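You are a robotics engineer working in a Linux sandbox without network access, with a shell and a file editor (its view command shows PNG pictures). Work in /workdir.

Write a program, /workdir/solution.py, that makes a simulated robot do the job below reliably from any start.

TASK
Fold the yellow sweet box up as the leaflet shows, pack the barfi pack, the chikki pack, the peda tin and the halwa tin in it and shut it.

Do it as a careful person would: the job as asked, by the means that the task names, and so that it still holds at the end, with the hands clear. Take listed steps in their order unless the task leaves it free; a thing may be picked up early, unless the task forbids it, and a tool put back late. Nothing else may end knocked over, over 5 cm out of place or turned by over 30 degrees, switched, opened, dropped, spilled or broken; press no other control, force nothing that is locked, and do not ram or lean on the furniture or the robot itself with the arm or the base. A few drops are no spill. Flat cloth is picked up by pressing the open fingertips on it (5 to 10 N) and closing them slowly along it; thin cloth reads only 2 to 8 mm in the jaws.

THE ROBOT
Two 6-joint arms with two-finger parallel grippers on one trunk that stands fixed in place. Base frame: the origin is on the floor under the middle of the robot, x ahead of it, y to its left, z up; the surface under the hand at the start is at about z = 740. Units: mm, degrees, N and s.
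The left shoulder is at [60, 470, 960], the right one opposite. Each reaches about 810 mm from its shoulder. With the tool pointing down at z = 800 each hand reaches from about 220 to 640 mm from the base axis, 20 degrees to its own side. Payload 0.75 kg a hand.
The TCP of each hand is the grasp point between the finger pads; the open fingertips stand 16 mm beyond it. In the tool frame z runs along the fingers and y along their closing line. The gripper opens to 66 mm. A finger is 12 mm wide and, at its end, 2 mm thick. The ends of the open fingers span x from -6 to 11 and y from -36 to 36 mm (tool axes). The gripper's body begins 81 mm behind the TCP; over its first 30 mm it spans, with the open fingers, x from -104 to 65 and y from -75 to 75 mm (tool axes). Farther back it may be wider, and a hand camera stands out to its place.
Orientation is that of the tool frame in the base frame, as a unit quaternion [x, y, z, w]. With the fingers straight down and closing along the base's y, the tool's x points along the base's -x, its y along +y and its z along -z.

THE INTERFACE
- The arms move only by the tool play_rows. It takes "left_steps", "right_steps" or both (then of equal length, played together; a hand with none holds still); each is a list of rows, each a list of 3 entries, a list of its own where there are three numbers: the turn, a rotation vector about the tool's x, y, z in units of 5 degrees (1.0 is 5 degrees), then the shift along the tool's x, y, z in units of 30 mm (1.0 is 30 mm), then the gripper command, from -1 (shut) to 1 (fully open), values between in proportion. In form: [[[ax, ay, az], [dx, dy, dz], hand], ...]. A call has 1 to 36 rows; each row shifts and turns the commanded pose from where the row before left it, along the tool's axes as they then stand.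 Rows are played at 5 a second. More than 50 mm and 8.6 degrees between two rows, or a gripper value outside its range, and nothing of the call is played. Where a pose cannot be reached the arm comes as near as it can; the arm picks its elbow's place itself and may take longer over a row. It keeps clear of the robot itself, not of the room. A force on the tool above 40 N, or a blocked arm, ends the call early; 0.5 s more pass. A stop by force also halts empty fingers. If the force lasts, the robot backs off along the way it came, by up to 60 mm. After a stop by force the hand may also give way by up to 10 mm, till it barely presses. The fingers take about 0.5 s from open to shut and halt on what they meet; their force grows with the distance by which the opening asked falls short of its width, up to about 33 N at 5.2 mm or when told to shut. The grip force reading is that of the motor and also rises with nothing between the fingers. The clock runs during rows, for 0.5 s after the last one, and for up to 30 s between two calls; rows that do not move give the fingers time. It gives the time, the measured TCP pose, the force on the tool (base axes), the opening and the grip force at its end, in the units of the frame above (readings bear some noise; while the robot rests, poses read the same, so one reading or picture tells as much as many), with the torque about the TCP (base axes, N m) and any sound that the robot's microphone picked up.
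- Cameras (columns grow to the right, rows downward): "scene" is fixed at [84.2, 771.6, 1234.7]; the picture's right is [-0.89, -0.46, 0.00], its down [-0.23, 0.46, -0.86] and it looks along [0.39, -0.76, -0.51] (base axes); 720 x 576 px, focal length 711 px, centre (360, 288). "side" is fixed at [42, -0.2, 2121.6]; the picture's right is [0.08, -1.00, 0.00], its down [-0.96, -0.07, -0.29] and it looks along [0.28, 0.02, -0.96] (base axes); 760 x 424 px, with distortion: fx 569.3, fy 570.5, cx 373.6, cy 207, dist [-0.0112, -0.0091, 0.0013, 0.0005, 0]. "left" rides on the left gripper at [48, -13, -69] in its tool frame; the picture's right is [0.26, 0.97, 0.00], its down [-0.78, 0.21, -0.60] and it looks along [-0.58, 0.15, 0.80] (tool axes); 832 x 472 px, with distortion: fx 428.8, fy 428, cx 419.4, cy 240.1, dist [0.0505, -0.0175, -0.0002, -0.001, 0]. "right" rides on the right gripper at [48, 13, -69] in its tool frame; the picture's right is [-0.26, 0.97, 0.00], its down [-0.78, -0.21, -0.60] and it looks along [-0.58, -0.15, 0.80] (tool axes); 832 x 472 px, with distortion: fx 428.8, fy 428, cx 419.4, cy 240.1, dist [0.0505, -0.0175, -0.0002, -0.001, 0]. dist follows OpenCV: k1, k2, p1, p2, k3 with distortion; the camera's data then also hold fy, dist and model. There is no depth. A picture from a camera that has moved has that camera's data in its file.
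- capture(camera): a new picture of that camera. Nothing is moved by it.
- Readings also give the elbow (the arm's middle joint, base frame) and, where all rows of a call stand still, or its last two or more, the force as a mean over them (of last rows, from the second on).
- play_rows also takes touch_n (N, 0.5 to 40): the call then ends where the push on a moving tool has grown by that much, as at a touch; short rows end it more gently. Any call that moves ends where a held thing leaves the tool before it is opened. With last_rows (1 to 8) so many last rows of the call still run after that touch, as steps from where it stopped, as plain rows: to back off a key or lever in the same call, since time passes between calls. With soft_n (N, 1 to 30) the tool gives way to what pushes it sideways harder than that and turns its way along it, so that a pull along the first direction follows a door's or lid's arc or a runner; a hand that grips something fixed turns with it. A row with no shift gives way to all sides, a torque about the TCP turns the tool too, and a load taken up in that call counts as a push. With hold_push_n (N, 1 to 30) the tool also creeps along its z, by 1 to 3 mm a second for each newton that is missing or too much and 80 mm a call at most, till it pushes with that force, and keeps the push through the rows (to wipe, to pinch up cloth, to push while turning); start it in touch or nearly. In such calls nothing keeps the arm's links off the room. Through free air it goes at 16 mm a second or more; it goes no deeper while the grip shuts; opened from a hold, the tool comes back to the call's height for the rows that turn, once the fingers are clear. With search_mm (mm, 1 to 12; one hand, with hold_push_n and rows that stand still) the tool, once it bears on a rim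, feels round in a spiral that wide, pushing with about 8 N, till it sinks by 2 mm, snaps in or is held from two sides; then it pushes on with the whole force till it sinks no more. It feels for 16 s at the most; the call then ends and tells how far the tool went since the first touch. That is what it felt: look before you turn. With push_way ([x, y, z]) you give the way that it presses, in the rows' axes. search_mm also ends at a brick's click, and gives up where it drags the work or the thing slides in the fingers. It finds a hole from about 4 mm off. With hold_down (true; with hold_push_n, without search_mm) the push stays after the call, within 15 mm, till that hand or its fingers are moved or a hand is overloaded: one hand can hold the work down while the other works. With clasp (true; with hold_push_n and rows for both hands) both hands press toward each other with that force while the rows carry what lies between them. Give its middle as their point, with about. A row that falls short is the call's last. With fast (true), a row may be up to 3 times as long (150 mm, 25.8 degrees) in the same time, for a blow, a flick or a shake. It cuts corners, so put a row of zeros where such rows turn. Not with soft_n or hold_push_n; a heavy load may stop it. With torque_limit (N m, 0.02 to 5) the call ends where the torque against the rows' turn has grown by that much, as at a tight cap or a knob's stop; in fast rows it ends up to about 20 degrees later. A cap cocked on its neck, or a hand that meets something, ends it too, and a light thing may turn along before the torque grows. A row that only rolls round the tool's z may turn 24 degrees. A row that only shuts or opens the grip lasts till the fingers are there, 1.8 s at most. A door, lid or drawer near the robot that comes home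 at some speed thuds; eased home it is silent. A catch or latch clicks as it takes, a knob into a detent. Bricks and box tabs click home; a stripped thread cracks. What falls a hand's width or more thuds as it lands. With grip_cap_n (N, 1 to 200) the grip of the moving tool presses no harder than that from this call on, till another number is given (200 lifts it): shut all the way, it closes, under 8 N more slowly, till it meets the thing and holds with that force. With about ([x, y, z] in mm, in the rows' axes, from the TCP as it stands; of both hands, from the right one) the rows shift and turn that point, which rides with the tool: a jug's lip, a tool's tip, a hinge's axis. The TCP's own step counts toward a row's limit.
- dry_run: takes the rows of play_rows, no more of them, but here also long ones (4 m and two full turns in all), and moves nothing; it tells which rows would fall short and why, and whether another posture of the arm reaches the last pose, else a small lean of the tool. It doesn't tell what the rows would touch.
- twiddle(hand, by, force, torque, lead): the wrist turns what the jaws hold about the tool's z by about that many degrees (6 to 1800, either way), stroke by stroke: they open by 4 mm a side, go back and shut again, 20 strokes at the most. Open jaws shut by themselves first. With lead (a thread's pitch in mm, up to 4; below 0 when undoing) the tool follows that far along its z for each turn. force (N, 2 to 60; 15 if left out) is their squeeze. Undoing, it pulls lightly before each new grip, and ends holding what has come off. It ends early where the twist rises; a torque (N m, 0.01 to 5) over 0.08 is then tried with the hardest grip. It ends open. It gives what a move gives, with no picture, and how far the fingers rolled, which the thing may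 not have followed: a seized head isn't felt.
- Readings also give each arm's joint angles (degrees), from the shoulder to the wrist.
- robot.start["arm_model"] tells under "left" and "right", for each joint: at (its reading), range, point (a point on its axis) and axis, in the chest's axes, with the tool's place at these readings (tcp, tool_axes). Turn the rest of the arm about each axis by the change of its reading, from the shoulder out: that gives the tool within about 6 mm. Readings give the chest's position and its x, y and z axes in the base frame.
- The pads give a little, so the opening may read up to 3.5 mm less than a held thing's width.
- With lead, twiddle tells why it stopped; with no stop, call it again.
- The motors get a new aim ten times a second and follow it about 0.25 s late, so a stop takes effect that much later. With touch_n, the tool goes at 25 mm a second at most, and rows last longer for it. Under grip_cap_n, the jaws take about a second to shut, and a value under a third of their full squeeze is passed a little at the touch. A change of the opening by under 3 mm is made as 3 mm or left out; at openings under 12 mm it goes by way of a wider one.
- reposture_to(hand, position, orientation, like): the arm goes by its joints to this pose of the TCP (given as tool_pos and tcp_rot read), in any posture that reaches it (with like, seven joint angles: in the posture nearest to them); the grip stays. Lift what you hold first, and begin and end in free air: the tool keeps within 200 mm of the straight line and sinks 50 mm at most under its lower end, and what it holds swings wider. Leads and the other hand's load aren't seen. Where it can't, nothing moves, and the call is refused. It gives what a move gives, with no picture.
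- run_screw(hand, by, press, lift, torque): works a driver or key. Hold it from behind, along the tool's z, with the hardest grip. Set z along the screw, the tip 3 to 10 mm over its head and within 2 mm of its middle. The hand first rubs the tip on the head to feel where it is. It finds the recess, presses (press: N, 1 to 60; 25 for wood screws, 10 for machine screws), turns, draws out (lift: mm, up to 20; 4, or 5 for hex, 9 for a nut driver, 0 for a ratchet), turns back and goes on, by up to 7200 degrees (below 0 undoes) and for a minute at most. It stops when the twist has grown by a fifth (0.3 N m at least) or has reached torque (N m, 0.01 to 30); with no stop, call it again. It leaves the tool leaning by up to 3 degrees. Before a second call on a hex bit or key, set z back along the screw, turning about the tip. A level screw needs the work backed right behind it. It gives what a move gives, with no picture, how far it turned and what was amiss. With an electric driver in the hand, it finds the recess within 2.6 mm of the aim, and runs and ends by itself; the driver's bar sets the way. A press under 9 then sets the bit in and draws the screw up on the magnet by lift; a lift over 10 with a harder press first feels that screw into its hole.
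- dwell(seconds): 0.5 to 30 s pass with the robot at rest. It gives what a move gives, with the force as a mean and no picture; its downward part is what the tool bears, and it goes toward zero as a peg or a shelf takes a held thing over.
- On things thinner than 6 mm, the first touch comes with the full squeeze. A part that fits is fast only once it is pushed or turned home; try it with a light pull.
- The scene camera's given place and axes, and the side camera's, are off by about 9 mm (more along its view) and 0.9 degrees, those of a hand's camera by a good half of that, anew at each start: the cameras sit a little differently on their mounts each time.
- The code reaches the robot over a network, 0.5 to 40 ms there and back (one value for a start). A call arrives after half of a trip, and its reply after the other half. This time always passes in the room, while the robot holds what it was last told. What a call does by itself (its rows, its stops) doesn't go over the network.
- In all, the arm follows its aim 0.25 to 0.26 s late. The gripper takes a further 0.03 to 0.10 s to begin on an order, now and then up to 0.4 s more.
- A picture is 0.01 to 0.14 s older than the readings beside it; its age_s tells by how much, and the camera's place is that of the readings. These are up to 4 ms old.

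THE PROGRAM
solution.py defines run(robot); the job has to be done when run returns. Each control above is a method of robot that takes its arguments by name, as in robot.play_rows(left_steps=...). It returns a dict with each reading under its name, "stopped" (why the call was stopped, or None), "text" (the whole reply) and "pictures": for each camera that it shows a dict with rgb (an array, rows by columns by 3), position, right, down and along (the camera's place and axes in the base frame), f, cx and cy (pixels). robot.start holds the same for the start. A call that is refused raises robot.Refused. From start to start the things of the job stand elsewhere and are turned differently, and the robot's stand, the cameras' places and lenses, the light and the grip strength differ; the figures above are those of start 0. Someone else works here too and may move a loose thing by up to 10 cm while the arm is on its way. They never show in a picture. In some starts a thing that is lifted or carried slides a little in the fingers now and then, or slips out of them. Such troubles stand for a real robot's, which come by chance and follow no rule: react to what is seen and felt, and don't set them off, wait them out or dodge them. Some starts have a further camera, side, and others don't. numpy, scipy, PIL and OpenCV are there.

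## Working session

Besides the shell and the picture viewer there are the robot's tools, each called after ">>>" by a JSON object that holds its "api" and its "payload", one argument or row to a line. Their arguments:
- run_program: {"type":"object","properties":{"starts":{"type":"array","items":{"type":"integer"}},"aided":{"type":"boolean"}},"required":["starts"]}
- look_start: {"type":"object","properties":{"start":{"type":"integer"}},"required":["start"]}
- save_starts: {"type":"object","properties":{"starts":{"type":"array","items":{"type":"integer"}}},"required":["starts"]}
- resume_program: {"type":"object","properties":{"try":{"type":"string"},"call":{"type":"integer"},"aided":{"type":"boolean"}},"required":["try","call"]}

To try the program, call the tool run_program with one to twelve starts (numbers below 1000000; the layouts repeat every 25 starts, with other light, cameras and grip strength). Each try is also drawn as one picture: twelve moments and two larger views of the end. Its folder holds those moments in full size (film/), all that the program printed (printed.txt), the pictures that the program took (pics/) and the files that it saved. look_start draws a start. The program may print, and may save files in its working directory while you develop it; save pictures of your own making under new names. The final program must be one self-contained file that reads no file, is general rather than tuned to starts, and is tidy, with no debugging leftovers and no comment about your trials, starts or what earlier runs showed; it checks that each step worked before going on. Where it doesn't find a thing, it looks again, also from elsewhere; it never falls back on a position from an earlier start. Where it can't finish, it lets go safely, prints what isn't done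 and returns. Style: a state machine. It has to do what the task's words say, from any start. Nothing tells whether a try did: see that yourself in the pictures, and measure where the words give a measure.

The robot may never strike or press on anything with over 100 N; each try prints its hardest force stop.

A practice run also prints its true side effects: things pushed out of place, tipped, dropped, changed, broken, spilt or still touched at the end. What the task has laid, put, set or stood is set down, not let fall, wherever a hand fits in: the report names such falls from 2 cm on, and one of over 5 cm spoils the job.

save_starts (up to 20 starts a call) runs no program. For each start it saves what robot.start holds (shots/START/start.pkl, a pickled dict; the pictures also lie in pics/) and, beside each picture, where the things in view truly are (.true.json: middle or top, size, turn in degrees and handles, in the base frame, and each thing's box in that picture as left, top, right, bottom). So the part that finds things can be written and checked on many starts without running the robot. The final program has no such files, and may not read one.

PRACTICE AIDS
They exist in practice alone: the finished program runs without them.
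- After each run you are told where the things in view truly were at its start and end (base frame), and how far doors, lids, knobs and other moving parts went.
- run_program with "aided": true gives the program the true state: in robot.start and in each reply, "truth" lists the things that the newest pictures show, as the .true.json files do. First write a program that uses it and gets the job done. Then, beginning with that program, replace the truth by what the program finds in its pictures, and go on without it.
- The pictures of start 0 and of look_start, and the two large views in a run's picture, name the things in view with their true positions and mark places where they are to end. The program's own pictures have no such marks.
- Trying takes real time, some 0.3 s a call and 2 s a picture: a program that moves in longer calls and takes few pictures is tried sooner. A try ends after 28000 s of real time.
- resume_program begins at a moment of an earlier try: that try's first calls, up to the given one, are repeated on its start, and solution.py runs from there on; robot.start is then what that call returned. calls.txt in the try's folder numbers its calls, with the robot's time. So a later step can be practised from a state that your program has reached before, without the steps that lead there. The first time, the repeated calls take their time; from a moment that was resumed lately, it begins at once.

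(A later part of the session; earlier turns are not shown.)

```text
truly, at the end (base frame, mm): yellow sweet box middle [374.0, 7.0, 741.0], turned 1.0 degrees; barfi pack middle [410.0, -7.0, 754.0], turned -180.0 degrees; yellow sweet box inside top [374.0, 9.0, 743.0], turned 1.0 degrees; chikki pack middle [338.0, -10.0, 753.0], turned -179.0 degrees; peda tin middle [409.0, 44.0, 754.0], turned 36.0 degrees; halwa tin middle [347.0, 49.0, 754.0], turned -97.0 degrees; yellow sweet box wall top middle [375.0, -61.0, 792.0], turned to 93.5 degrees (shut 90.0, open 0.0); yellow sweet box back wall middle [373.0, 80.0, 767.0], turned to 87.5 degrees (shut 90.0, open 0.0); yellow sweet box right back ear middle [426.0, 77.0, 767.0], turned to 89.5 degrees (shut 90.0, open 0.0); yellow sweet box left back ear middle [320.0, 75.0, 767.0], turned to 89.4 degrees (shut 90.0, open 0.0); yellow sweet box front wall middle [375.0, -65.0, 767.0], turned to 89.5 degrees (shut 90.0, open 0.0); yellow sweet box inner wall middle [375.0, -58.0, 767.0], turned to 86.8 degrees (shut 90.0, open 0.0); yellow sweet box right front ear middle [427.0, -60.0, 767.0], turned to 89.6 degrees (shut 90.0, open 0.0); yellow sweet box left front ear middle [323.0, -62.0, 767.0], turned to 89.6 degrees (shut 90.0, open 0.0); yellow sweet box lid flap middle [375.0, -53.0, 771.0], turned to 86.1 degrees (shut 90.0, open 0.0); yellow sweet box lid middle [374.0, 14.0, 792.0], turned to 92.6 degrees (shut 90.0, open 0.0)
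truly, parts that move: yellow sweet box lid flap turns from 90 (shut) to 0 (open) degrees: 0 at the start, 0 to 114.7 on the way, 86.1 at the end; yellow sweet box left lid wing turns from 90 (shut) to 0 (open) degrees: 0 at the start, 0 to 162.9 on the way, 96.7 at the end; yellow sweet box lid turns from 90 (shut) to 0 (open) degrees: -0 at the start, -0.8 to 92.7 on the way, 92.6 at the end; yellow sweet box back wall turns from 90 (shut) to 0 (open) degrees: -0 at the start, -0.8 to 90.5 on the way, 87.5 at the end; yellow sweet box right lid wing turns from 90 (shut) to 0 (open) degrees: 0 at the start, 0 to 172 on the way, 89.7 at the end; yellow sweet box left back ear turns from 90 (shut) to 0 (open) degrees: 0 at the start, -72.4 to 166.6 on the way, 89.4 at the end; yellow sweet box left front ear turns from 90 (shut) to 0 (open) degrees: -0 at the start, -72.4 to 172 on the way, 89.6 at the end; yellow sweet box left side turns from 90 (shut) to 0 (open) degrees: -0 at the start, -0 to 159 on the way, 89.7 at the end
The box is folded, packed and shut.

start 712: the program ran to its end; ended at 1527 s after 607 calls; force stops 0; side effects: none; picture: runs/173_start712/film.png
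truly, at the start (base frame, mm): yellow sweet box middle [398.0, -97.0, 741.0], turned -25.0 degrees; barfi pack middle [507.0, -298.0, 751.0], turned 14.0 degrees; yellow sweet box inside top [399.0, -95.0, 743.0], turned -25.0 degrees; chikki pack middle [494.0, -445.0, 750.0], turned -92.0 degrees; peda tin middle [468.0, 346.0, 751.0], turned 108.0 degrees; halwa tin middle [276.0, 226.0, 751.0], turned -4.0 degrees; yellow sweet box left lid wing middle [393.0, 118.0, 741.0], turned to 0.0 degrees (shut 90.0, open 0.0); yellow sweet box left back ear middle [343.0, 36.0, 741.0], turned to 0.0 degrees (shut 90.0, open 0.0); yellow sweet box front wall middle [357.0, -185.0, 741.0], turned to -0.0 degrees (shut 90.0, open 0.0); yellow sweet box wall top middle [344.0, -211.0, 741.0], turned to -0.0 degrees (shut 90.0, open 0.0); yellow sweet box inner wall middle [332.0, -237.0, 741.0], turned to -0.0 degrees (shut 90.0, open 0.0); yellow sweet box lid middle [479.0, 75.0, 741.0], turned to -0.0 degrees (shut 90.0, open 0.0); yellow sweet box back wall middle [440.0, -9.0, 741.0], turned to -0.0 degrees (shut 90.0, open 0.0); yellow sweet box left side middle [301.0, -51.0, 741.0], turned to -0.0 degrees (shut 90.0, open 0.0); yellow sweet box right front ear middle [454.0, -231.0, 741.0], turned to -0.0 degrees (shut 90.0, open 0.0); yellow sweet box left front ear middle [260.0, -139.0, 741.0], turned to -0.0 degrees (shut 90.0, open 0.0)
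truly, at the end (base frame, mm): yellow sweet box middle [377.0, 10.0, 741.0], turned 1.0 degrees; barfi pack middle [411.0, -4.0, 754.0], turned 1.0 degrees; yellow sweet box inside top [377.0, 12.0, 743.0], turned 1.0 degrees; chikki pack middle [339.0, -6.0, 753.0], turned -179.0 degrees; halwa tin middle [347.0, 51.0, 754.0], turned -9.0 degrees; yellow sweet box back wall middle [376.0, 83.0, 767.0], turned to 87.8 degrees (shut 90.0, open 0.0); yellow sweet box wall top middle [378.0, -58.0, 793.0], turned to 89.3 degrees (shut 90.0, open 0.0); yellow sweet box right back ear middle [429.0, 80.0, 767.0], turned to 89.5 degrees (shut 90.0, open 0.0); yellow sweet box left back ear middle [323.0, 78.0, 767.0], turned to 89.5 degrees (shut 90.0, open 0.0); yellow sweet box front wall middle [378.0, -61.0, 767.0], turned to 89.5 degrees (shut 90.0, open 0.0); yellow sweet box inner wall middle [378.0, -55.0, 767.0], turned to 90.8 degrees (shut 90.0, open 0.0); yellow sweet box right front ear middle [430.0, -57.0, 767.0], turned to 89.6 degrees (shut 90.0, open 0.0); yellow sweet box left front ear middle [325.0, -59.0, 767.0], turned to 89.6 degrees (shut 90.0, open 0.0); yellow sweet box lid flap middle [378.0, -50.0, 767.0], turned to 84.5 degrees (shut 90.0, open 0.0); yellow sweet box lid middle [377.0, 17.0, 790.0], turned to 94.2 degrees (shut 90.0, open 0.0); yellow sweet box right lid wing middle [452.0, 16.0, 771.0], turned to 95.6 degrees (shut 90.0, open 0.0)
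truly, parts that move: yellow sweet box left lid wing turns from 90 (shut) to 0 (open) degrees: 0 at the start, 0 to 160.1 on the way, 90.9 at the end; yellow sweet box left back ear turns from 90 (shut) to 0 (open) degrees: 0 at the start, -70.6 to 163.9 on the way, 89.5 at the end; yellow sweet box front wall turns from 90 (shut) to 0 (open) degrees: -0 at the start, -0.2 to 90.6 on the way, 89.5 at the end; yellow sweet box wall top turns from 90 (shut) to 0 (open) degrees: -0 at the start, -0 to 93.2 on the way, 89.3 at the end; yellow sweet box inner wall turns from 90 (shut) to 0 (open) degrees: -0 at the start, -0 to 134.5 on the way, 90.8 at the end; yellow sweet box lid turns from 90 (shut) to 0 (open) degrees: -0 at the start, -0.9 to 94.2 on the way, 94.2 at the end; yellow sweet box back wall turns from 90 (shut) to 0 (open) degrees: -0 at the start, -0.6 to 90.5 on the way, 87.8 at the end; yellow sweet box left side turns from 90 (shut) to 0 (open) degrees: -0 at the start, -0 to 158.5 on the way, 89.6 at the end
Starting the step 'pack' over: the chikki pack is no longer where it was seen
The box is folded, packed and shut.

start 713: the program ran to its end; ended at 1427 s after 561 calls; force stops 0; side effects: none; picture: runs/173_start713/film.png
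truly, at the start (base frame, mm): yellow sweet box middle [408.0, 91.0, 741.0], turned -165.0 degrees; barfi pack middle [348.0, -486.0, 751.0], turned 25.0 degrees; yellow sweet box inside top [408.0, 90.0, 743.0], turned -165.0 degrees; chikki pack middle [358.0, -345.0, 750.0], turned 7.0 degrees; peda tin middle [390.0, 305.0, 751.0], turned -169.0 degrees; halwa tin middle [698.0, 348.0, 751.0], turned 164.0 degrees; yellow sweet box right lid wing middle [364.0, -119.0, 741.0], turned to 0.0 degrees (shut 90.0, open 0.0); yellow sweet box right back ear middle [329.0, -30.0, 741.0], turned to 0.0 degrees (shut 90.0, open 0.0); yellow sweet box lid middle [456.0, -91.0, 741.0], turned to 0.0 degrees (shut 90.0, open 0.0); yellow sweet box lid flap middle [479.0, -176.0, 741.0], turned to 0.0 degrees (shut 90.0, open 0.0); yellow sweet box back wall middle [433.0, -3.0, 741.0], turned to -0.0 degrees (shut 90.0, open 0.0); yellow sweet box right front ear middle [279.0, 158.0, 741.0], turned to -0.0 degrees (shut 90.0, open 0.0); yellow sweet box front wall middle [382.0, 185.0, 741.0], turned to -0.0 degrees (shut 90.0, open 0.0); yellow sweet box right side middle [304.0, 64.0, 741.0], turned to -0.0 degrees (shut 90.0, open 0.0); yellow sweet box wall top middle [375.0, 213.0, 741.0], turned to -0.0 degrees (shut 90.0, open 0.0); yellow sweet box inner wall middle [368.0, 241.0, 741.0], turned to -0.0 degrees (shut 90.0, open 0.0)
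truly, at the end (base frame, mm): yellow sweet box middle [380.0, -8.0, 741.0], turned 178.0 degrees; barfi pack middle [419.0, 12.0, 754.0], turned -2.0 degrees; yellow sweet box inside top [380.0, -9.0, 743.0], turned 178.0 degrees; chikki pack middle [343.0, 12.0, 753.0], turned -1.0 degrees; peda tin middle [414.0, -50.0, 754.0], turned -171.0 degrees; halwa tin middle [353.0, -48.0, 754.0], turned 102.0 degrees; yellow sweet box wall top middle [382.0, 61.0, 792.0], turned to 90.6 degrees (shut 90.0, open 0.0); yellow sweet box back wall middle [378.0, -80.0, 767.0], turned to 87.7 degrees (shut 90.0, open 0.0); yellow sweet box left back ear middle [431.0, -77.0, 767.0], turned to 89.9 degrees (shut 90.0, open 0.0); yellow sweet box right back ear middle [325.0, -74.0, 767.0], turned to 89.9 degrees (shut 90.0, open 0.0); yellow sweet box front wall middle [382.0, 64.0, 767.0], turned to 89.5 degrees (shut 90.0, open 0.0); yellow sweet box right front ear middle [330.0, 62.0, 767.0], turned to 89.6 degrees (shut 90.0, open 0.0); yellow sweet box inner wall middle [382.0, 58.0, 767.0], turned to 89.9 degrees (shut 90.0, open 0.0); yellow sweet box left front ear middle [435.0, 59.0, 767.0], turned to 89.6 degrees (shut 90.0, open 0.0); yellow sweet box lid flap middle [382.0, 53.0, 767.0], turned to 84.1 degrees (shut 90.0, open 0.0); yellow sweet box lid middle [380.0, -15.0, 790.0], turned to 94.3 degrees (shut 90.0, open 0.0)
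truly, parts that move: yellow sweet box right lid wing turns from 90 (shut) to 0 (open) degrees: 0 at the start, 0 to 163.7 on the way, 95.3 at the end; yellow sweet box right back ear turns from 90 (shut) to 0 (open) degrees: 0 at the start, -70.7 to 172 on the way, 89.9 at the end; yellow sweet box lid turns from 90 (shut) to 0 (open) degrees: 0 at the start, -0.8 to 94.3 on the way, 94.3 at the end; yellow sweet box lid flap turns from 90 (shut) to 0 (open) degrees: 0 at the start, 0 to 117.3 on the way, 84.1 at the end; yellow sweet box back wall turns from 90 (shut) to 0 (open) degrees: -0 at the start, -1.6 to 90.5 on the way, 87.7 at the end; yellow sweet box right front ear turns from 90 (shut) to 0 (open) degrees: -0 at the start, -70.7 to 171.1 on the way, 89.6 at the end; yellow sweet box front wall turns from 90 (shut) to 0 (open) degrees: -0 at the start, -0.2 to 90.8 on the way, 89.5 at the end; yellow sweet box right side turns from 90 (shut) to 0 (open) degrees: -0 at the start, -0 to 158.5 on the way, 89.6 at the end
The box is folded, packed and shut.

start 714: the program ran to its end; ended at 1453 s after 572 calls; force stops 0; side effects: none; picture: runs/173_start714/film.png
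truly, at the start (base frame, mm): yellow sweet box middle [407.0, -36.0, 741.0], turned 32.0 degrees; barfi pack middle [323.0, -366.0, 751.0], turned -104.0 degrees; yellow sweet box inside top [406.0, -35.0, 743.0], turned 32.0 degrees; chikki pack middle [641.0, -400.0, 750.0], turned 0.0 degrees; peda tin middle [493.0, 300.0, 751.0], turned -91.0 degrees; halwa tin middle [421.0, 371.0, 751.0], turned -90.0 degrees; yellow sweet box lid middle [307.0, 124.0, 741.0], turned to -0.0 degrees (shut 90.0, open 0.0); yellow sweet box right lid wing middle [386.0, 178.0, 741.0], turned to 0.0 degrees (shut 90.0, open 0.0); yellow sweet box lid flap middle [260.0, 198.0, 741.0], turned to 0.0 degrees (shut 90.0, open 0.0); yellow sweet box left front ear middle [369.0, -176.0, 741.0], turned to -0.0 degrees (shut 90.0, open 0.0); yellow sweet box left side middle [317.0, -93.0, 741.0], turned to -0.0 degrees (shut 90.0, open 0.0); yellow sweet box back wall middle [356.0, 46.0, 741.0], turned to -0.0 degrees (shut 90.0, open 0.0); yellow sweet box left lid wing middle [223.0, 75.0, 741.0], turned to 0.0 degrees (shut 90.0, open 0.0); yellow sweet box right back ear middle [446.0, 103.0, 741.0], turned to 0.0 degrees (shut 90.0, open 0.0); yellow sweet box front wall middle [459.0, -119.0, 741.0], turned to -0.0 degrees (shut 90.0, open 0.0); yellow sweet box left back ear middle [265.0, -11.0, 741.0], turned to 0.0 degrees (shut 90.0, open 0.0)
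truly, at the end (base frame, mm): yellow sweet box middle [382.0, 9.0, 741.0], turned 0.0 degrees; barfi pack middle [415.0, -6.0, 754.0], turned -180.0 degrees; yellow sweet box inside top [382.0, 11.0, 743.0], turned 0.0 degrees; chikki pack middle [343.0, -10.0, 753.0], turned 0.0 degrees; peda tin middle [418.0, 44.0, 754.0], turned -91.0 degrees; halwa tin middle [354.0, 44.0, 754.0], turned -90.0 degrees; yellow sweet box wall top middle [382.0, -59.0, 793.0], turned to 89.9 degrees (shut 90.0, open 0.0); yellow sweet box back wall middle [381.0, 82.0, 767.0], turned to 87.6 degrees (shut 90.0, open 0.0); yellow sweet box right back ear middle [434.0, 78.0, 767.0], turned to 89.5 degrees (shut 90.0, open 0.0); yellow sweet box left back ear middle [328.0, 77.0, 767.0], turned to 89.5 degrees (shut 90.0, open 0.0); yellow sweet box front wall middle [382.0, -63.0, 767.0], turned to 89.5 degrees (shut 90.0, open 0.0); yellow sweet box inner wall middle [382.0, -56.0, 767.0], turned to 90.5 degrees (shut 90.0, open 0.0); yellow sweet box right front ear middle [435.0, -59.0, 767.0], turned to 89.6 degrees (shut 90.0, open 0.0); yellow sweet box left front ear middle [330.0, -60.0, 767.0], turned to 89.6 degrees (shut 90.0, open 0.0); yellow sweet box lid flap middle [382.0, -52.0, 768.0], turned to 84.5 degrees (shut 90.0, open 0.0); yellow sweet box lid middle [382.0, 16.0, 791.0], turned to 93.9 degrees (shut 90.0, open 0.0)
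truly, parts that move: yellow sweet box lid turns from 90 (shut) to 0 (open) degrees: -0 at the start, -0.8 to 95.1 on the way, 93.9 at the end; yellow sweet box right lid wing turns from 90 (shut) to 0 (open) degrees: 0 at the start, 0 to 172 on the way, 94.1 at the end; yellow sweet box lid flap turns from 90 (shut) to 0 (open) degrees: 0 at the start, 0 to 116.2 on the way, 84.5 at the end; yellow sweet box left front ear turns from 90 (shut) to 0 (open) degrees: -0 at the start, -67.8 to 166.5 on the way, 89.6 at the end; yellow sweet box left side turns from 90 (shut) to 0 (open) degrees: -0 at the start, -0 to 157.6 on the way, 89.2 at the end; yellow sweet box back wall turns from 90 (shut) to 0 (open) degrees: -0 at the start, -0.8 to 90.6 on the way, 87.6 at the end; yellow sweet box left lid wing turns from 90 (shut) to 0 (open) degrees: 0 at the start, 0 to 164.4 on the way, 95.9 at the end; yellow sweet box right back ear turns from 90 (shut) to 0 (open) degrees: 0 at the start, -27.9 to 169.9 on the way, 89.5 at the end
The box is folded, packed and shut.

start 716: the program ran to its end; ended at 1455 s after 581 calls; force stops 0; side effects: none; picture: runs/173_start716/film.png
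truly, at the start (base frame, mm): yellow sweet box middle [392.0, -33.0, 741.0], turned 32.0 degrees; barfi pack middle [351.0, -310.0, 751.0], turned 18.0 degrees; yellow sweet box inside top [391.0, -32.0, 743.0], turned 32.0 degrees; chikki pack middle [459.0, -300.0, 750.0], turned 171.0 degrees; peda tin middle [421.0, 297.0, 751.0], turned 98.0 degrees; halwa tin middle [599.0, 259.0, 751.0], turned -72.0 degrees; yellow sweet box lid middle [290.0, 127.0, 741.0], turned to -0.0 degrees (shut 90.0, open 0.0); yellow sweet box back wall middle [340.0, 49.0, 741.0], turned to -0.0 degrees (shut 90.0, open 0.0); yellow sweet box right lid wing middle [370.0, 181.0, 741.0], turned to 0.0 degrees (shut 90.0, open 0.0); yellow sweet box right back ear middle [430.0, 106.0, 741.0], turned to 0.0 degrees (shut 90.0, open 0.0); yellow sweet box left front ear middle [354.0, -173.0, 741.0], turned to -0.0 degrees (shut 90.0, open 0.0); yellow sweet box lid flap middle [243.0, 200.0, 741.0], turned to 0.0 degrees (shut 90.0, open 0.0); yellow sweet box left lid wing middle [207.0, 78.0, 741.0], turned to 0.0 degrees (shut 90.0, open 0.0); yellow sweet box wall top middle [460.0, -139.0, 741.0], turned to -0.0 degrees (shut 90.0, open 0.0); yellow sweet box front wall middle [444.0, -115.0, 741.0], turned to -0.0 degrees (shut 90.0, open 0.0); yellow sweet box inner wall middle [475.0, -163.0, 741.0], turned to -0.0 degrees (shut 90.0, open 0.0)
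truly, at the end (base frame, mm): yellow sweet box middle [374.0, 10.0, 741.0], turned 0.0 degrees; barfi pack middle [410.0, -6.0, 754.0], turned -1.0 degrees; yellow sweet box inside top [374.0, 12.0, 743.0], turned 0.0 degrees; chikki pack middle [336.0, -9.0, 753.0], turned 179.0 degrees; peda tin middle [408.0, 44.0, 754.0], turned 99.0 degrees; halwa tin middle [344.0, 51.0, 754.0], turned -73.0 degrees; yellow sweet box back wall middle [374.0, 82.0, 767.0], turned to 87.7 degrees (shut 90.0, open 0.0); yellow sweet box wall top middle [374.0, -59.0, 793.0], turned to 89.4 degrees (shut 90.0, open 0.0); yellow sweet box right back ear middle [427.0, 78.0, 767.0], turned to 89.5 degrees (shut 90.0, open 0.0); yellow sweet box left back ear middle [321.0, 78.0, 767.0], turned to 89.5 degrees (shut 90.0, open 0.0); yellow sweet box front wall middle [374.0, -62.0, 767.0], turned to 89.5 degrees (shut 90.0, open 0.0); yellow sweet box right front ear middle [427.0, -59.0, 767.0], turned to 89.6 degrees (shut 90.0, open 0.0); yellow sweet box inner wall middle [374.0, -55.0, 767.0], turned to 91.0 degrees (shut 90.0, open 0.0); yellow sweet box left front ear middle [322.0, -59.0, 767.0], turned to 89.6 degrees (shut 90.0, open 0.0); yellow sweet box lid flap middle [374.0, -51.0, 767.0], turned to 83.9 degrees (shut 90.0, open 0.0); yellow sweet box lid middle [374.0, 17.0, 790.0], turned to 94.4 degrees (shut 90.0, open 0.0)
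truly, parts that move: yellow sweet box lid turns from 90 (shut) to 0 (open) degrees: -0 at the start, -1 to 94.5 on the way, 94.4 at the end; yellow sweet box back wall turns from 90 (shut) to 0 (open) degrees: -0 at the start, -0.9 to 90.5 on the way, 87.7 at the end; yellow sweet box right lid wing turns from 90 (shut) to 0 (open) degrees: 0 at the start, 0 to 170.2 on the way, 95 at the end; yellow sweet box right back ear turns from 90 (shut) to 0 (open) degrees: 0 at the start, -74.4 to 172 on the way, 89.5 at the end; yellow sweet box left front ear turns from 90 (shut) to 0 (open) degrees: -0 at the start, -59.5 to 172 on the way, 89.6 at the end; yellow sweet box lid flap turns from 90 (shut) to 0 (open) degrees: 0 at the start, 0 to 106.7 on the way, 83.9 at the end; yellow sweet box left lid wing turns from 90 (shut) to 0 (open) degrees: 0 at the start, 0 to 162.4 on the way, 93.9 at the end; yellow sweet box wall top turns from 90 (shut) to 0 (open) degrees: -0 at the start, -0 to 93.9 on the way, 89.4 at the end
The box is folded, packed and shut.

start 718: the program ran to its end; ended at 1457 s after 575 calls; force stops 0; side effects: none; picture: runs/173_start718/film.png
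truly, at the start (base frame, mm): yellow sweet box middle [443.0, -51.0, 741.0], turned -17.0 degrees; barfi pack middle [417.0, -397.0, 751.0], turned 49.0 degrees; yellow sweet box inside top [444.0, -49.0, 743.0], turned -17.0 degrees; chikki pack middle [536.0, -305.0, 750.0], turned -164.0 degrees; peda tin middle [474.0, 358.0, 751.0], turned -38.0 degrees; halwa tin middle [597.0, 394.0, 751.0], turned 76.0 degrees; yellow sweet box wall top middle [405.0, -171.0, 741.0], turned to -0.0 degrees (shut 90.0, open 0.0); yellow sweet box inner wall middle [397.0, -198.0, 741.0], turned to -0.0 degrees (shut 90.0, open 0.0); yellow sweet box front wall middle [414.0, -143.0, 741.0], turned to -0.0 degrees (shut 90.0, open 0.0); yellow sweet box left front ear middle [312.0, -111.0, 741.0], turned to -0.0 degrees (shut 90.0, open 0.0); yellow sweet box left back ear middle [370.0, 74.0, 741.0], turned to 0.0 degrees (shut 90.0, open 0.0); yellow sweet box left lid wing middle [409.0, 162.0, 741.0], turned to 0.0 degrees (shut 90.0, open 0.0); yellow sweet box right front ear middle [516.0, -176.0, 741.0], turned to -0.0 degrees (shut 90.0, open 0.0); yellow sweet box left side middle [341.0, -18.0, 741.0], turned to -0.0 degrees (shut 90.0, open 0.0); yellow sweet box right side middle [545.0, -83.0, 741.0], turned to -0.0 degrees (shut 90.0, open 0.0); yellow sweet box lid middle [500.0, 130.0, 741.0], turned to -0.0 degrees (shut 90.0, open 0.0)
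truly, at the end (base frame, mm): yellow sweet box middle [374.0, 0.0, 741.0], turned 2.0 degrees; barfi pack middle [412.0, -15.0, 754.0], turned 2.0 degrees; yellow sweet box inside top [374.0, 1.0, 743.0], turned 2.0 degrees; chikki pack middle [340.0, -21.0, 753.0], turned -179.0 degrees; peda tin middle [408.0, 37.0, 754.0], turned -24.0 degrees; halwa tin middle [342.0, 39.0, 754.0], turned 79.0 degrees; yellow sweet box wall top middle [377.0, -69.0, 793.0], turned to 90.0 degrees (shut 90.0, open 0.0); yellow sweet box back wall middle [372.0, 72.0, 767.0], turned to 87.7 degrees (shut 90.0, open 0.0); yellow sweet box front wall middle [377.0, -72.0, 767.0], turned to 89.5 degrees (shut 90.0, open 0.0); yellow sweet box right back ear middle [425.0, 70.0, 767.0], turned to 89.5 degrees (shut 90.0, open 0.0); yellow sweet box inner wall middle [377.0, -65.0, 767.0], turned to 90.4 degrees (shut 90.0, open 0.0); yellow sweet box left front ear middle [324.0, -70.0, 767.0], turned to 89.6 degrees (shut 90.0, open 0.0); yellow sweet box left back ear middle [319.0, 66.0, 767.0], turned to 89.6 degrees (shut 90.0, open 0.0); yellow sweet box lid flap middle [376.0, -61.0, 767.0], turned to 84.3 degrees (shut 90.0, open 0.0); yellow sweet box lid middle [374.0, 7.0, 790.0], turned to 94.1 degrees (shut 90.0, open 0.0); yellow sweet box right lid wing middle [449.0, 7.0, 771.0], turned to 97.4 degrees (shut 90.0, open 0.0)
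truly, parts that move: yellow sweet box wall top turns from 90 (shut) to 0 (open) degrees: -0 at the start, -0 to 94 on the way, 90 at the end; yellow sweet box inner wall turns from 90 (shut) to 0 (open) degrees: -0 at the start, -0 to 133.9 on the way, 90.4 at the end; yellow sweet box front wall turns from 90 (shut) to 0 (open) degrees: -0 at the start, -0.2 to 90.6 on the way, 89.5 at the end; yellow sweet box left front ear turns from 90 (shut) to 0 (open) degrees: -0 at the start, -68.6 to 172 on the way, 89.6 at the end; yellow sweet box left back ear turns from 90 (shut) to 0 (open) degrees: 0 at the start, -68.6 to 168 on the way, 89.6 at the end; yellow sweet box left lid wing turns from 90 (shut) to 0 (open) degrees: 0 at the start, 0 to 160.7 on the way, 92.1 at the end; yellow sweet box right front ear turns from 90 (shut) to 0 (open) degrees: -0 at the start, -42.7 to 170.5 on the way, 89.6 at the end; yellow sweet box left side turns from 90 (shut) to 0 (open) degrees: -0 at the start, -0 to 157.8 on the way, 89.5 at the end
Starting the step 'pack' over: the peda tin is no longer where it was seen
The box is folded, packed and shut.

start 720: the program ran to its end; ended at 1499 s after 595 calls; force stops 0; side effects: none; picture: runs/173_start720/film.png
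truly, at the start (base frame, mm): yellow sweet box middle [408.0, -51.0, 741.0], turned -15.0 degrees; barfi pack middle [351.0, -342.0, 751.0], turned -12.0 degrees; yellow sweet box inside top [409.0, -50.0, 743.0], turned -15.0 degrees; chikki pack middle [542.0, -381.0, 750.0], turned -22.0 degrees; peda tin middle [412.0, 337.0, 751.0], turned 67.0 degrees; halwa tin middle [623.0, 347.0, 751.0], turned 53.0 degrees; yellow sweet box left back ear middle [331.0, 70.0, 741.0], turned to 0.0 degrees (shut 90.0, open 0.0); yellow sweet box left lid wing middle [366.0, 160.0, 741.0], turned to 0.0 degrees (shut 90.0, open 0.0); yellow sweet box lid middle [458.0, 131.0, 741.0], turned to 0.0 degrees (shut 90.0, open 0.0); yellow sweet box back wall middle [434.0, 42.0, 741.0], turned to -0.0 degrees (shut 90.0, open 0.0); yellow sweet box left side middle [305.0, -23.0, 741.0], turned to -0.0 degrees (shut 90.0, open 0.0); yellow sweet box left front ear middle [279.0, -117.0, 741.0], turned to -0.0 degrees (shut 90.0, open 0.0); yellow sweet box wall top middle [375.0, -173.0, 741.0], turned to -0.0 degrees (shut 90.0, open 0.0); yellow sweet box front wall middle [382.0, -145.0, 741.0], turned to -0.0 degrees (shut 90.0, open 0.0); yellow sweet box inner wall middle [367.0, -200.0, 741.0], turned to -0.0 degrees (shut 90.0, open 0.0); yellow sweet box lid flap middle [481.0, 215.0, 741.0], turned to 0.0 degrees (shut 90.0, open 0.0)
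truly, at the end (base frame, mm): yellow sweet box middle [378.0, 8.0, 741.0], turned 0.0 degrees; barfi pack middle [412.0, -8.0, 754.0], turned -1.0 degrees; yellow sweet box inside top [378.0, 9.0, 743.0], turned 0.0 degrees; chikki pack middle [340.0, -9.0, 753.0], turned 0.0 degrees; peda tin middle [413.0, 44.0, 754.0], turned 68.0 degrees; halwa tin middle [349.0, 48.0, 754.0], turned 54.0 degrees; yellow sweet box back wall middle [378.0, 80.0, 767.0], turned to 87.5 degrees (shut 90.0, open 0.0); yellow sweet box right back ear middle [431.0, 76.0, 767.0], turned to 89.4 degrees (shut 90.0, open 0.0); yellow sweet box left back ear middle [325.0, 76.0, 767.0], turned to 89.5 degrees (shut 90.0, open 0.0); yellow sweet box wall top middle [378.0, -61.0, 793.0], turned to 88.8 degrees (shut 90.0, open 0.0); yellow sweet box front wall middle [378.0, -64.0, 767.0], turned to 89.5 degrees (shut 90.0, open 0.0); yellow sweet box inner wall middle [378.0, -57.0, 767.0], turned to 91.5 degrees (shut 90.0, open 0.0); yellow sweet box right front ear middle [430.0, -61.0, 767.0], turned to 89.6 degrees (shut 90.0, open 0.0); yellow sweet box left front ear middle [325.0, -61.0, 767.0], turned to 89.6 degrees (shut 90.0, open 0.0); yellow sweet box lid flap middle [378.0, -53.0, 771.0], turned to 86.0 degrees (shut 90.0, open 0.0); yellow sweet box lid middle [378.0, 15.0, 792.0], turned to 92.5 degrees (shut 90.0, open 0.0)
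truly, parts that move: yellow sweet box left back ear turns from 90 (shut) to 0 (open) degrees: 0 at the start, -73.9 to 166.3 on the way, 89.5 at the end; yellow sweet box left lid wing turns from 90 (shut) to 0 (open) degrees: 0 at the start, 0 to 158.6 on the way, 92.6 at the end; yellow sweet box lid turns from 90 (shut) to 0 (open) degrees: 0 at the start, -1 to 92.6 on the way, 92.5 at the end; yellow sweet box back wall turns from 90 (shut) to 0 (open) degrees: -0 at the start, -0.5 to 90.5 on the way, 87.5 at the end; yellow sweet box left side turns from 90 (shut) to 0 (open) degrees: -0 at the start, -0 to 159.5 on the way, 89.5 at the end; yellow sweet box left front ear turns from 90 (shut) to 0 (open) degrees: -0 at the start, -73.9 to 172 on the way, 89.6 at the end; yellow sweet box wall top turns from 90 (shut) to 0 (open) degrees: -0 at the start, -0 to 92.7 on the way, 88.8 at the end; yellow sweet box front wall turns from 90 (shut) to 0 (open) degrees: -0 at the start, -0.2 to 90.6 on the way, 89.5 at the end
The box is folded, packed and shut.
```

```bash
cd /workdir; cat /tmp/sheet.py; python3 /tmp/sheet.py runs/173_start*; for r in runs/173_start*; do echo $r; cat $r/printed.txt | head -5; done
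```

```text
import sys,glob,re,os
from PIL import Image, ImageDraw
import numpy as np, cv2
runs=sys.argv[1:]
W,H=250,200
o=Image.new('RGB',(W*5,H*2*((len(runs)+4)//5)))
for k,r in enumerate(runs):
    sc=sorted(glob.glob(r+'/pics/*_scene.png'),key=lambda f:int(os.path.basename(f).split('_')[0]))
    nums=[int(os.path.basename(f).split('_')[0]) for f in sc]
    def pic(n,which):
        return Image.open(glob.glob('%s/pics/%03d_*.png'%(r,n-which))[0]).convert('RGB')
    which=1 if int(r.split('start')[1])%25 not in (1,13,17,19,22) else 2
    def reds(im):
        h=cv2.cvtColor(np.array(im),cv2.COLOR_RGB2HSV)[100:330,280:560]
        return ((h[...,0]>45)&(h[...,0]<80)&(h[...,1]>90)).sum()
    pre=next(n for n in nums[::-1][1:] if reds(pic(n,which))>300) if any(reds(pic(n,which))>300 for n in nums[::-1][1:4]) else nums[-2]
    for j,n in enumerate((pre,nums[-1])):
        im=pic(n,which).crop((232,20,632,340)).resize((W,H))
        ImageDraw.Draw(im).text((3,3),'%s #%d'%(r.split('start')[1],n),fill='white')
        o.paste(im,(W*(k%5),H*(2*(k//5)+j)))
o.save('v/chk.png')
runs/173_start702
The box is folded, packed and shut.
runs/173_start704
Starting the step 'fold wings' over: stopped in row 3 (left hand): the force on the tool passed its limit at 40 N (the readings are from after the stop); the commanded pose is now the measured one
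The box is folded, packed and shut.
runs/173_start705
The box is folded, packed and shut.
runs/173_start706
The box is folded, packed and shut.
runs/173_start708
The box is folded, packed and shut.
runs/173_start710
The box is folded, packed and shut.
runs/173_start712
Starting the step 'pack' over: the chikki pack is no longer where it was seen
The box is folded, packed and shut.
runs/173_start713
The box is folded, packed and shut.
runs/173_start714
The box is folded, packed and shut.
runs/173_start716
The box is folded, packed and shut.
runs/173_start718
Starting the step 'pack' over: the peda tin is no longer where it was seen
The box is folded, packed and shut.
runs/173_start720
The box is folded, packed and shut.
```

View /workdir/v/chk.png

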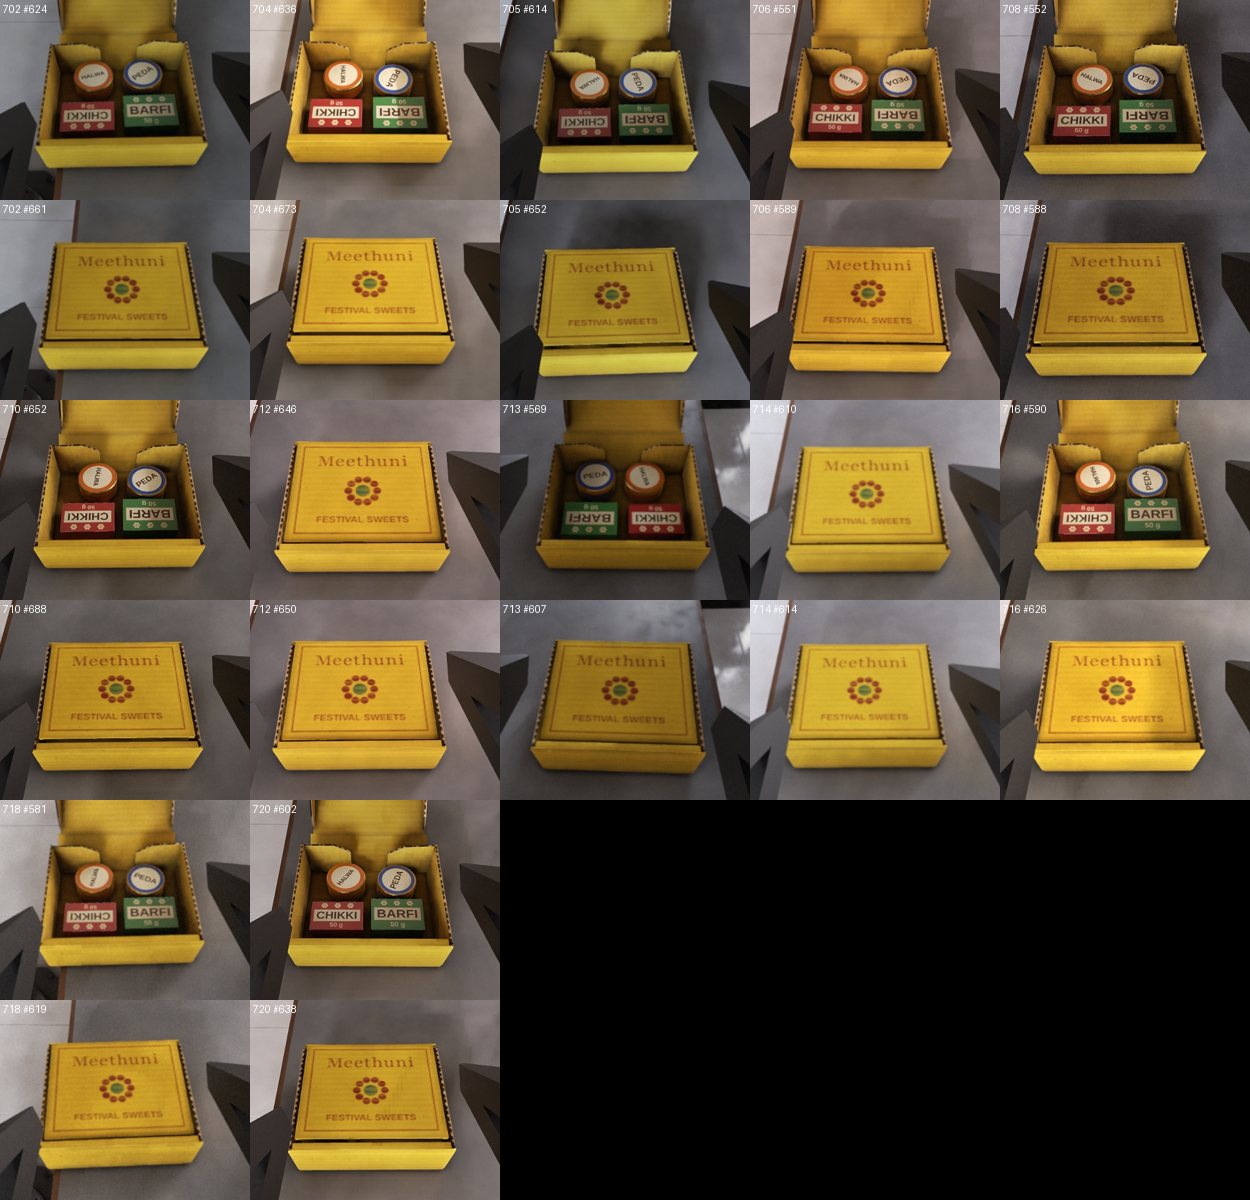

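```bash
cd /workdir; sed -i 's/nums\[::-1\]\[1:4\]/nums[::-1][1:8]/' /tmp/sheet.py; python3 /tmp/sheet.py runs/173_start712 runs/173_start714
```

```text
(no output)
```

View /workdir/v/chk.png

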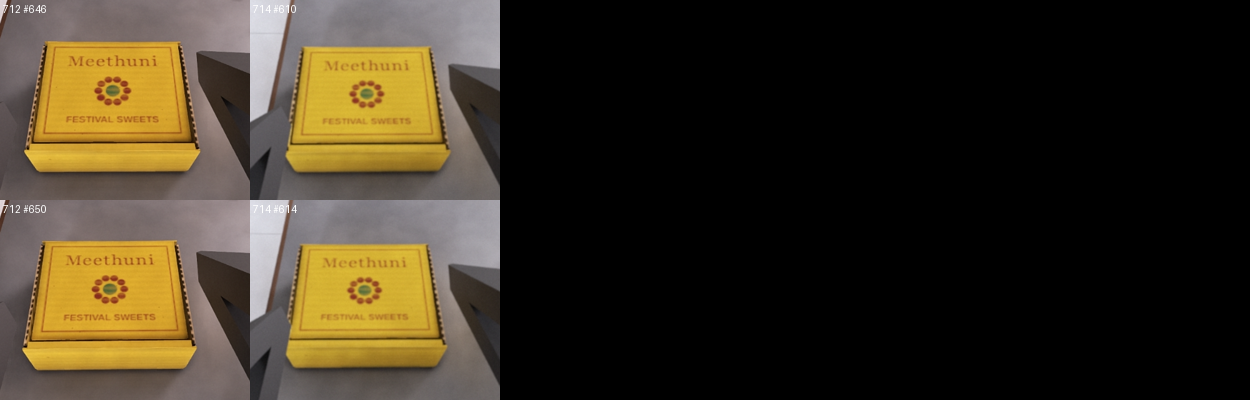

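>>> {"api": "run_program", "payload": {
  "starts": [800,801,803,807,809,811,815,817,819,821,822,823]
}}

```text
start 800: the program ran to its end; ended at 1427 s after 571 calls; force stops 0; side effects: none; picture: runs/174_start800/film.png
truly, at the start (base frame, mm): yellow sweet box middle [383.0, 48.0, 741.0], turned 24.0 degrees; barfi pack middle [463.0, -405.0, 751.0], turned -125.0 degrees; yellow sweet box inside top [382.0, 50.0, 743.0], turned 24.0 degrees; chikki pack middle [467.0, -297.0, 750.0], turned -106.0 degrees; peda tin middle [728.0, 275.0, 751.0], turned 142.0 degrees; halwa tin middle [440.0, 388.0, 751.0], turned -7.0 degrees; yellow sweet box right back ear middle [441.0, 180.0, 741.0], turned to 0.0 degrees (shut 90.0, open 0.0); yellow sweet box right lid wing middle [392.0, 263.0, 741.0], turned to 0.0 degrees (shut 90.0, open 0.0); yellow sweet box lid middle [306.0, 221.0, 741.0], turned to -0.0 degrees (shut 90.0, open 0.0); yellow sweet box back wall middle [343.0, 137.0, 741.0], turned to -0.0 degrees (shut 90.0, open 0.0); yellow sweet box right side middle [481.0, 92.0, 741.0], turned to -0.0 degrees (shut 90.0, open 0.0); yellow sweet box lid flap middle [270.0, 300.0, 741.0], turned to 0.0 degrees (shut 90.0, open 0.0); yellow sweet box left front ear middle [325.0, -85.0, 741.0], turned to -0.0 degrees (shut 90.0, open 0.0); yellow sweet box left lid wing middle [217.0, 184.0, 741.0], turned to 0.0 degrees (shut 90.0, open 0.0); yellow sweet box left side middle [285.0, 4.0, 741.0], turned to -0.0 degrees (shut 90.0, open 0.0); yellow sweet box left back ear middle [246.0, 93.0, 741.0], turned to 0.0 degrees (shut 90.0, open 0.0)
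truly, at the end (base frame, mm): yellow sweet box middle [377.0, 8.0, 741.0], turned -1.0 degrees; barfi pack middle [410.0, -9.0, 754.0], turned 179.0 degrees; yellow sweet box inside top [377.0, 10.0, 743.0], turned -1.0 degrees; chikki pack middle [339.0, -11.0, 753.0], turned 179.0 degrees; peda tin middle [408.0, 46.0, 754.0], turned 142.0 degrees; halwa tin middle [346.0, 43.0, 754.0], turned -8.0 degrees; yellow sweet box wall top middle [377.0, -60.0, 793.0], turned to 90.3 degrees (shut 90.0, open 0.0); yellow sweet box back wall middle [378.0, 81.0, 767.0], turned to 87.6 degrees (shut 90.0, open 0.0); yellow sweet box left back ear middle [325.0, 77.0, 767.0], turned to 89.5 degrees (shut 90.0, open 0.0); yellow sweet box right back ear middle [431.0, 76.0, 767.0], turned to 89.5 degrees (shut 90.0, open 0.0); yellow sweet box front wall middle [377.0, -63.0, 767.0], turned to 89.5 degrees (shut 90.0, open 0.0); yellow sweet box inner wall middle [377.0, -57.0, 767.0], turned to 90.0 degrees (shut 90.0, open 0.0); yellow sweet box right front ear middle [429.0, -60.0, 767.0], turned to 89.6 degrees (shut 90.0, open 0.0); yellow sweet box left front ear middle [324.0, -59.0, 767.0], turned to 89.6 degrees (shut 90.0, open 0.0); yellow sweet box lid flap middle [377.0, -52.0, 768.0], turned to 84.6 degrees (shut 90.0, open 0.0); yellow sweet box lid middle [377.0, 16.0, 791.0], turned to 94.0 degrees (shut 90.0, open 0.0)
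truly, parts that move: yellow sweet box right back ear turns from 90 (shut) to 0 (open) degrees: 0 at the start, -74.7 to 169.9 on the way, 89.5 at the end; yellow sweet box right lid wing turns from 90 (shut) to 0 (open) degrees: 0 at the start, 0 to 169 on the way, 89.3 at the end; yellow sweet box lid turns from 90 (shut) to 0 (open) degrees: -0 at the start, -1 to 95.2 on the way, 94 at the end; yellow sweet box back wall turns from 90 (shut) to 0 (open) degrees: -0 at the start, -0.9 to 90.6 on the way, 87.6 at the end; yellow sweet box right side turns from 90 (shut) to 0 (open) degrees: -0 at the start, -0 to 159.8 on the way, 89.6 at the end; yellow sweet box lid flap turns from 90 (shut) to 0 (open) degrees: 0 at the start, 0 to 117.2 on the way, 84.6 at the end; yellow sweet box left front ear turns from 90 (shut) to 0 (open) degrees: -0 at the start, -69 to 172 on the way, 89.6 at the end; yellow sweet box left lid wing turns from 90 (shut) to 0 (open) degrees: 0 at the start, 0 to 161.9 on the way, 93.1 at the end
The box is folded, packed and shut.

start 801: the program ran to its end; ended at 1512 s after 606 calls; force stops 0; side effects: none; picture: runs/174_start801/film.png
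truly, at the start (base frame, mm): yellow sweet box middle [462.0, -43.0, 741.0], turned -178.0 degrees; barfi pack middle [406.0, -399.0, 751.0], turned 127.0 degrees; yellow sweet box inside top [462.0, -45.0, 743.0], turned -178.0 degrees; chikki pack middle [589.0, -343.0, 750.0], turned -156.0 degrees; peda tin middle [383.0, 247.0, 751.0], turned 31.0 degrees; halwa tin middle [471.0, 318.0, 751.0], turned -122.0 degrees; yellow sweet box lid middle [467.0, -233.0, 741.0], turned to 0.0 degrees (shut 90.0, open 0.0); yellow sweet box right lid wing middle [371.0, -238.0, 741.0], turned to 0.0 degrees (shut 90.0, open 0.0); yellow sweet box lid flap middle [469.0, -320.0, 741.0], turned to 0.0 degrees (shut 90.0, open 0.0); yellow sweet box back wall middle [464.0, -141.0, 741.0], turned to -0.0 degrees (shut 90.0, open 0.0); yellow sweet box left lid wing middle [563.0, -233.0, 741.0], turned to 0.0 degrees (shut 90.0, open 0.0); yellow sweet box right front ear middle [352.0, 51.0, 741.0], turned to -0.0 degrees (shut 90.0, open 0.0); yellow sweet box right back ear middle [357.0, -143.0, 741.0], turned to 0.0 degrees (shut 90.0, open 0.0); yellow sweet box wall top middle [458.0, 83.0, 741.0], turned to -0.0 degrees (shut 90.0, open 0.0); yellow sweet box front wall middle [459.0, 54.0, 741.0], turned to -0.0 degrees (shut 90.0, open 0.0); yellow sweet box right side middle [355.0, -46.0, 741.0], turned to -0.0 degrees (shut 90.0, open 0.0)
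truly, at the end (base frame, mm): yellow sweet box middle [374.0, -11.0, 741.0], turned 179.0 degrees; barfi pack middle [412.0, 5.0, 754.0], turned 179.0 degrees; chikki pack middle [339.0, 6.0, 753.0], turned 179.0 degrees; peda tin middle [407.0, -49.0, 754.0], turned 30.0 degrees; halwa tin middle [345.0, -51.0, 754.0], turned -122.0 degrees; yellow sweet box back wall middle [373.0, -83.0, 767.0], turned to 87.5 degrees (shut 90.0, open 0.0); yellow sweet box wall top middle [376.0, 58.0, 793.0], turned to 88.4 degrees (shut 90.0, open 0.0); yellow sweet box left back ear middle [427.0, -80.0, 767.0], turned to 89.4 degrees (shut 90.0, open 0.0); yellow sweet box right back ear middle [320.0, -78.0, 767.0], turned to 89.4 degrees (shut 90.0, open 0.0); yellow sweet box front wall middle [376.0, 61.0, 767.0], turned to 89.4 degrees (shut 90.0, open 0.0); yellow sweet box inner wall middle [376.0, 54.0, 768.0], turned to 90.9 degrees (shut 90.0, open 0.0); yellow sweet box right front ear middle [323.0, 59.0, 767.0], turned to 89.6 degrees (shut 90.0, open 0.0); yellow sweet box left front ear middle [428.0, 57.0, 767.0], turned to 89.6 degrees (shut 90.0, open 0.0); yellow sweet box lid flap middle [375.0, 50.0, 772.0], turned to 87.2 degrees (shut 90.0, open 0.0); yellow sweet box lid middle [374.0, -18.0, 793.0], turned to 92.4 degrees (shut 90.0, open 0.0); yellow sweet box left lid wing middle [450.0, -16.0, 773.0], turned to 94.8 degrees (shut 90.0, open 0.0)
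truly, parts that move: yellow sweet box lid turns from 90 (shut) to 0 (open) degrees: 0 at the start, -0.8 to 92.5 on the way, 92.4 at the end; yellow sweet box right lid wing turns from 90 (shut) to 0 (open) degrees: 0 at the start, 0 to 160.2 on the way, 94.6 at the end; yellow sweet box lid flap turns from 90 (shut) to 0 (open) degrees: 0 at the start, 0 to 104.6 on the way, 87.2 at the end; yellow sweet box back wall turns from 90 (shut) to 0 (open) degrees: -0 at the start, -0.8 to 90.6 on the way, 87.5 at the end; yellow sweet box left lid wing turns from 90 (shut) to 0 (open) degrees: 0 at the start, 0 to 170.2 on the way, 94.8 at the end; yellow sweet box right front ear turns from 90 (shut) to 0 (open) degrees: -0 at the start, -69 to 172 on the way, 89.6 at the end; yellow sweet box right back ear turns from 90 (shut) to 0 (open) degrees: 0 at the start, -68.9 to 171.6 on the way, 89.4 at the end; yellow sweet box wall top turns from 90 (shut) to 0 (open) degrees: -0 at the start, -0 to 92 on the way, 88.4 at the end
Starting the step 'pack' over: stopped in row 13 (right hand): the held thing left the tool; the commanded pose is now the measured one
Starting the step 'pack' over: the peda tin is no longer where it was seen
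The box is folded, packed and shut.

start 803: the program ran to its end; ended at 1461 s after 578 calls; force stops 0; side effects: none; picture: runs/174_start803/film.png
truly, at the start (base frame, mm): yellow sweet box middle [423.0, 17.0, 741.0], turned 31.0 degrees; barfi pack middle [414.0, -290.0, 751.0], turned -146.0 degrees; yellow sweet box inside top [422.0, 18.0, 743.0], turned 31.0 degrees; chikki pack middle [588.0, -298.0, 750.0], turned -83.0 degrees; peda tin middle [430.0, 362.0, 751.0], turned -12.0 degrees; halwa tin middle [621.0, 384.0, 751.0], turned 40.0 degrees; yellow sweet box left front ear middle [381.0, -122.0, 741.0], turned to -0.0 degrees (shut 90.0, open 0.0); yellow sweet box left side middle [331.0, -38.0, 741.0], turned to -0.0 degrees (shut 90.0, open 0.0); yellow sweet box lid middle [326.0, 180.0, 741.0], turned to -0.0 degrees (shut 90.0, open 0.0); yellow sweet box right lid wing middle [407.0, 232.0, 741.0], turned to 0.0 degrees (shut 90.0, open 0.0); yellow sweet box front wall middle [473.0, -67.0, 741.0], turned to -0.0 degrees (shut 90.0, open 0.0); yellow sweet box back wall middle [373.0, 101.0, 741.0], turned to -0.0 degrees (shut 90.0, open 0.0); yellow sweet box wall top middle [487.0, -91.0, 741.0], turned to -0.0 degrees (shut 90.0, open 0.0); yellow sweet box right back ear middle [465.0, 155.0, 741.0], turned to 0.0 degrees (shut 90.0, open 0.0); yellow sweet box left back ear middle [281.0, 45.0, 741.0], turned to 0.0 degrees (shut 90.0, open 0.0); yellow sweet box inner wall middle [502.0, -116.0, 741.0], turned to -0.0 degrees (shut 90.0, open 0.0)
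truly, at the end (base frame, mm): yellow sweet box middle [370.0, -4.0, 741.0], turned 0.0 degrees; yellow sweet box inside top [370.0, -2.0, 743.0], turned 0.0 degrees; chikki pack middle [331.0, -24.0, 753.0], turned 0.0 degrees; peda tin middle [402.0, 32.0, 754.0], turned -11.0 degrees; halwa tin middle [339.0, 38.0, 754.0], turned 40.0 degrees; yellow sweet box wall top middle [370.0, -72.0, 792.0], turned to 93.6 degrees (shut 90.0, open 0.0); yellow sweet box front wall middle [370.0, -75.0, 767.0], turned to 89.5 degrees (shut 90.0, open 0.0); yellow sweet box back wall middle [370.0, 69.0, 767.0], turned to 87.6 degrees (shut 90.0, open 0.0); yellow sweet box right front ear middle [422.0, -72.0, 767.0], turned to 89.6 degrees (shut 90.0, open 0.0); yellow sweet box inner wall middle [370.0, -69.0, 767.0], turned to 86.7 degrees (shut 90.0, open 0.0); yellow sweet box right back ear middle [423.0, 65.0, 767.0], turned to 89.5 degrees (shut 90.0, open 0.0); yellow sweet box left front ear middle [318.0, -72.0, 767.0], turned to 89.6 degrees (shut 90.0, open 0.0); yellow sweet box lid flap middle [370.0, -64.0, 769.0], turned to 85.0 degrees (shut 90.0, open 0.0); yellow sweet box left back ear middle [317.0, 65.0, 767.0], turned to 89.5 degrees (shut 90.0, open 0.0); yellow sweet box lid middle [370.0, 3.0, 791.0], turned to 93.5 degrees (shut 90.0, open 0.0); yellow sweet box right lid wing middle [445.0, 1.0, 772.0], turned to 94.6 degrees (shut 90.0, open 0.0)
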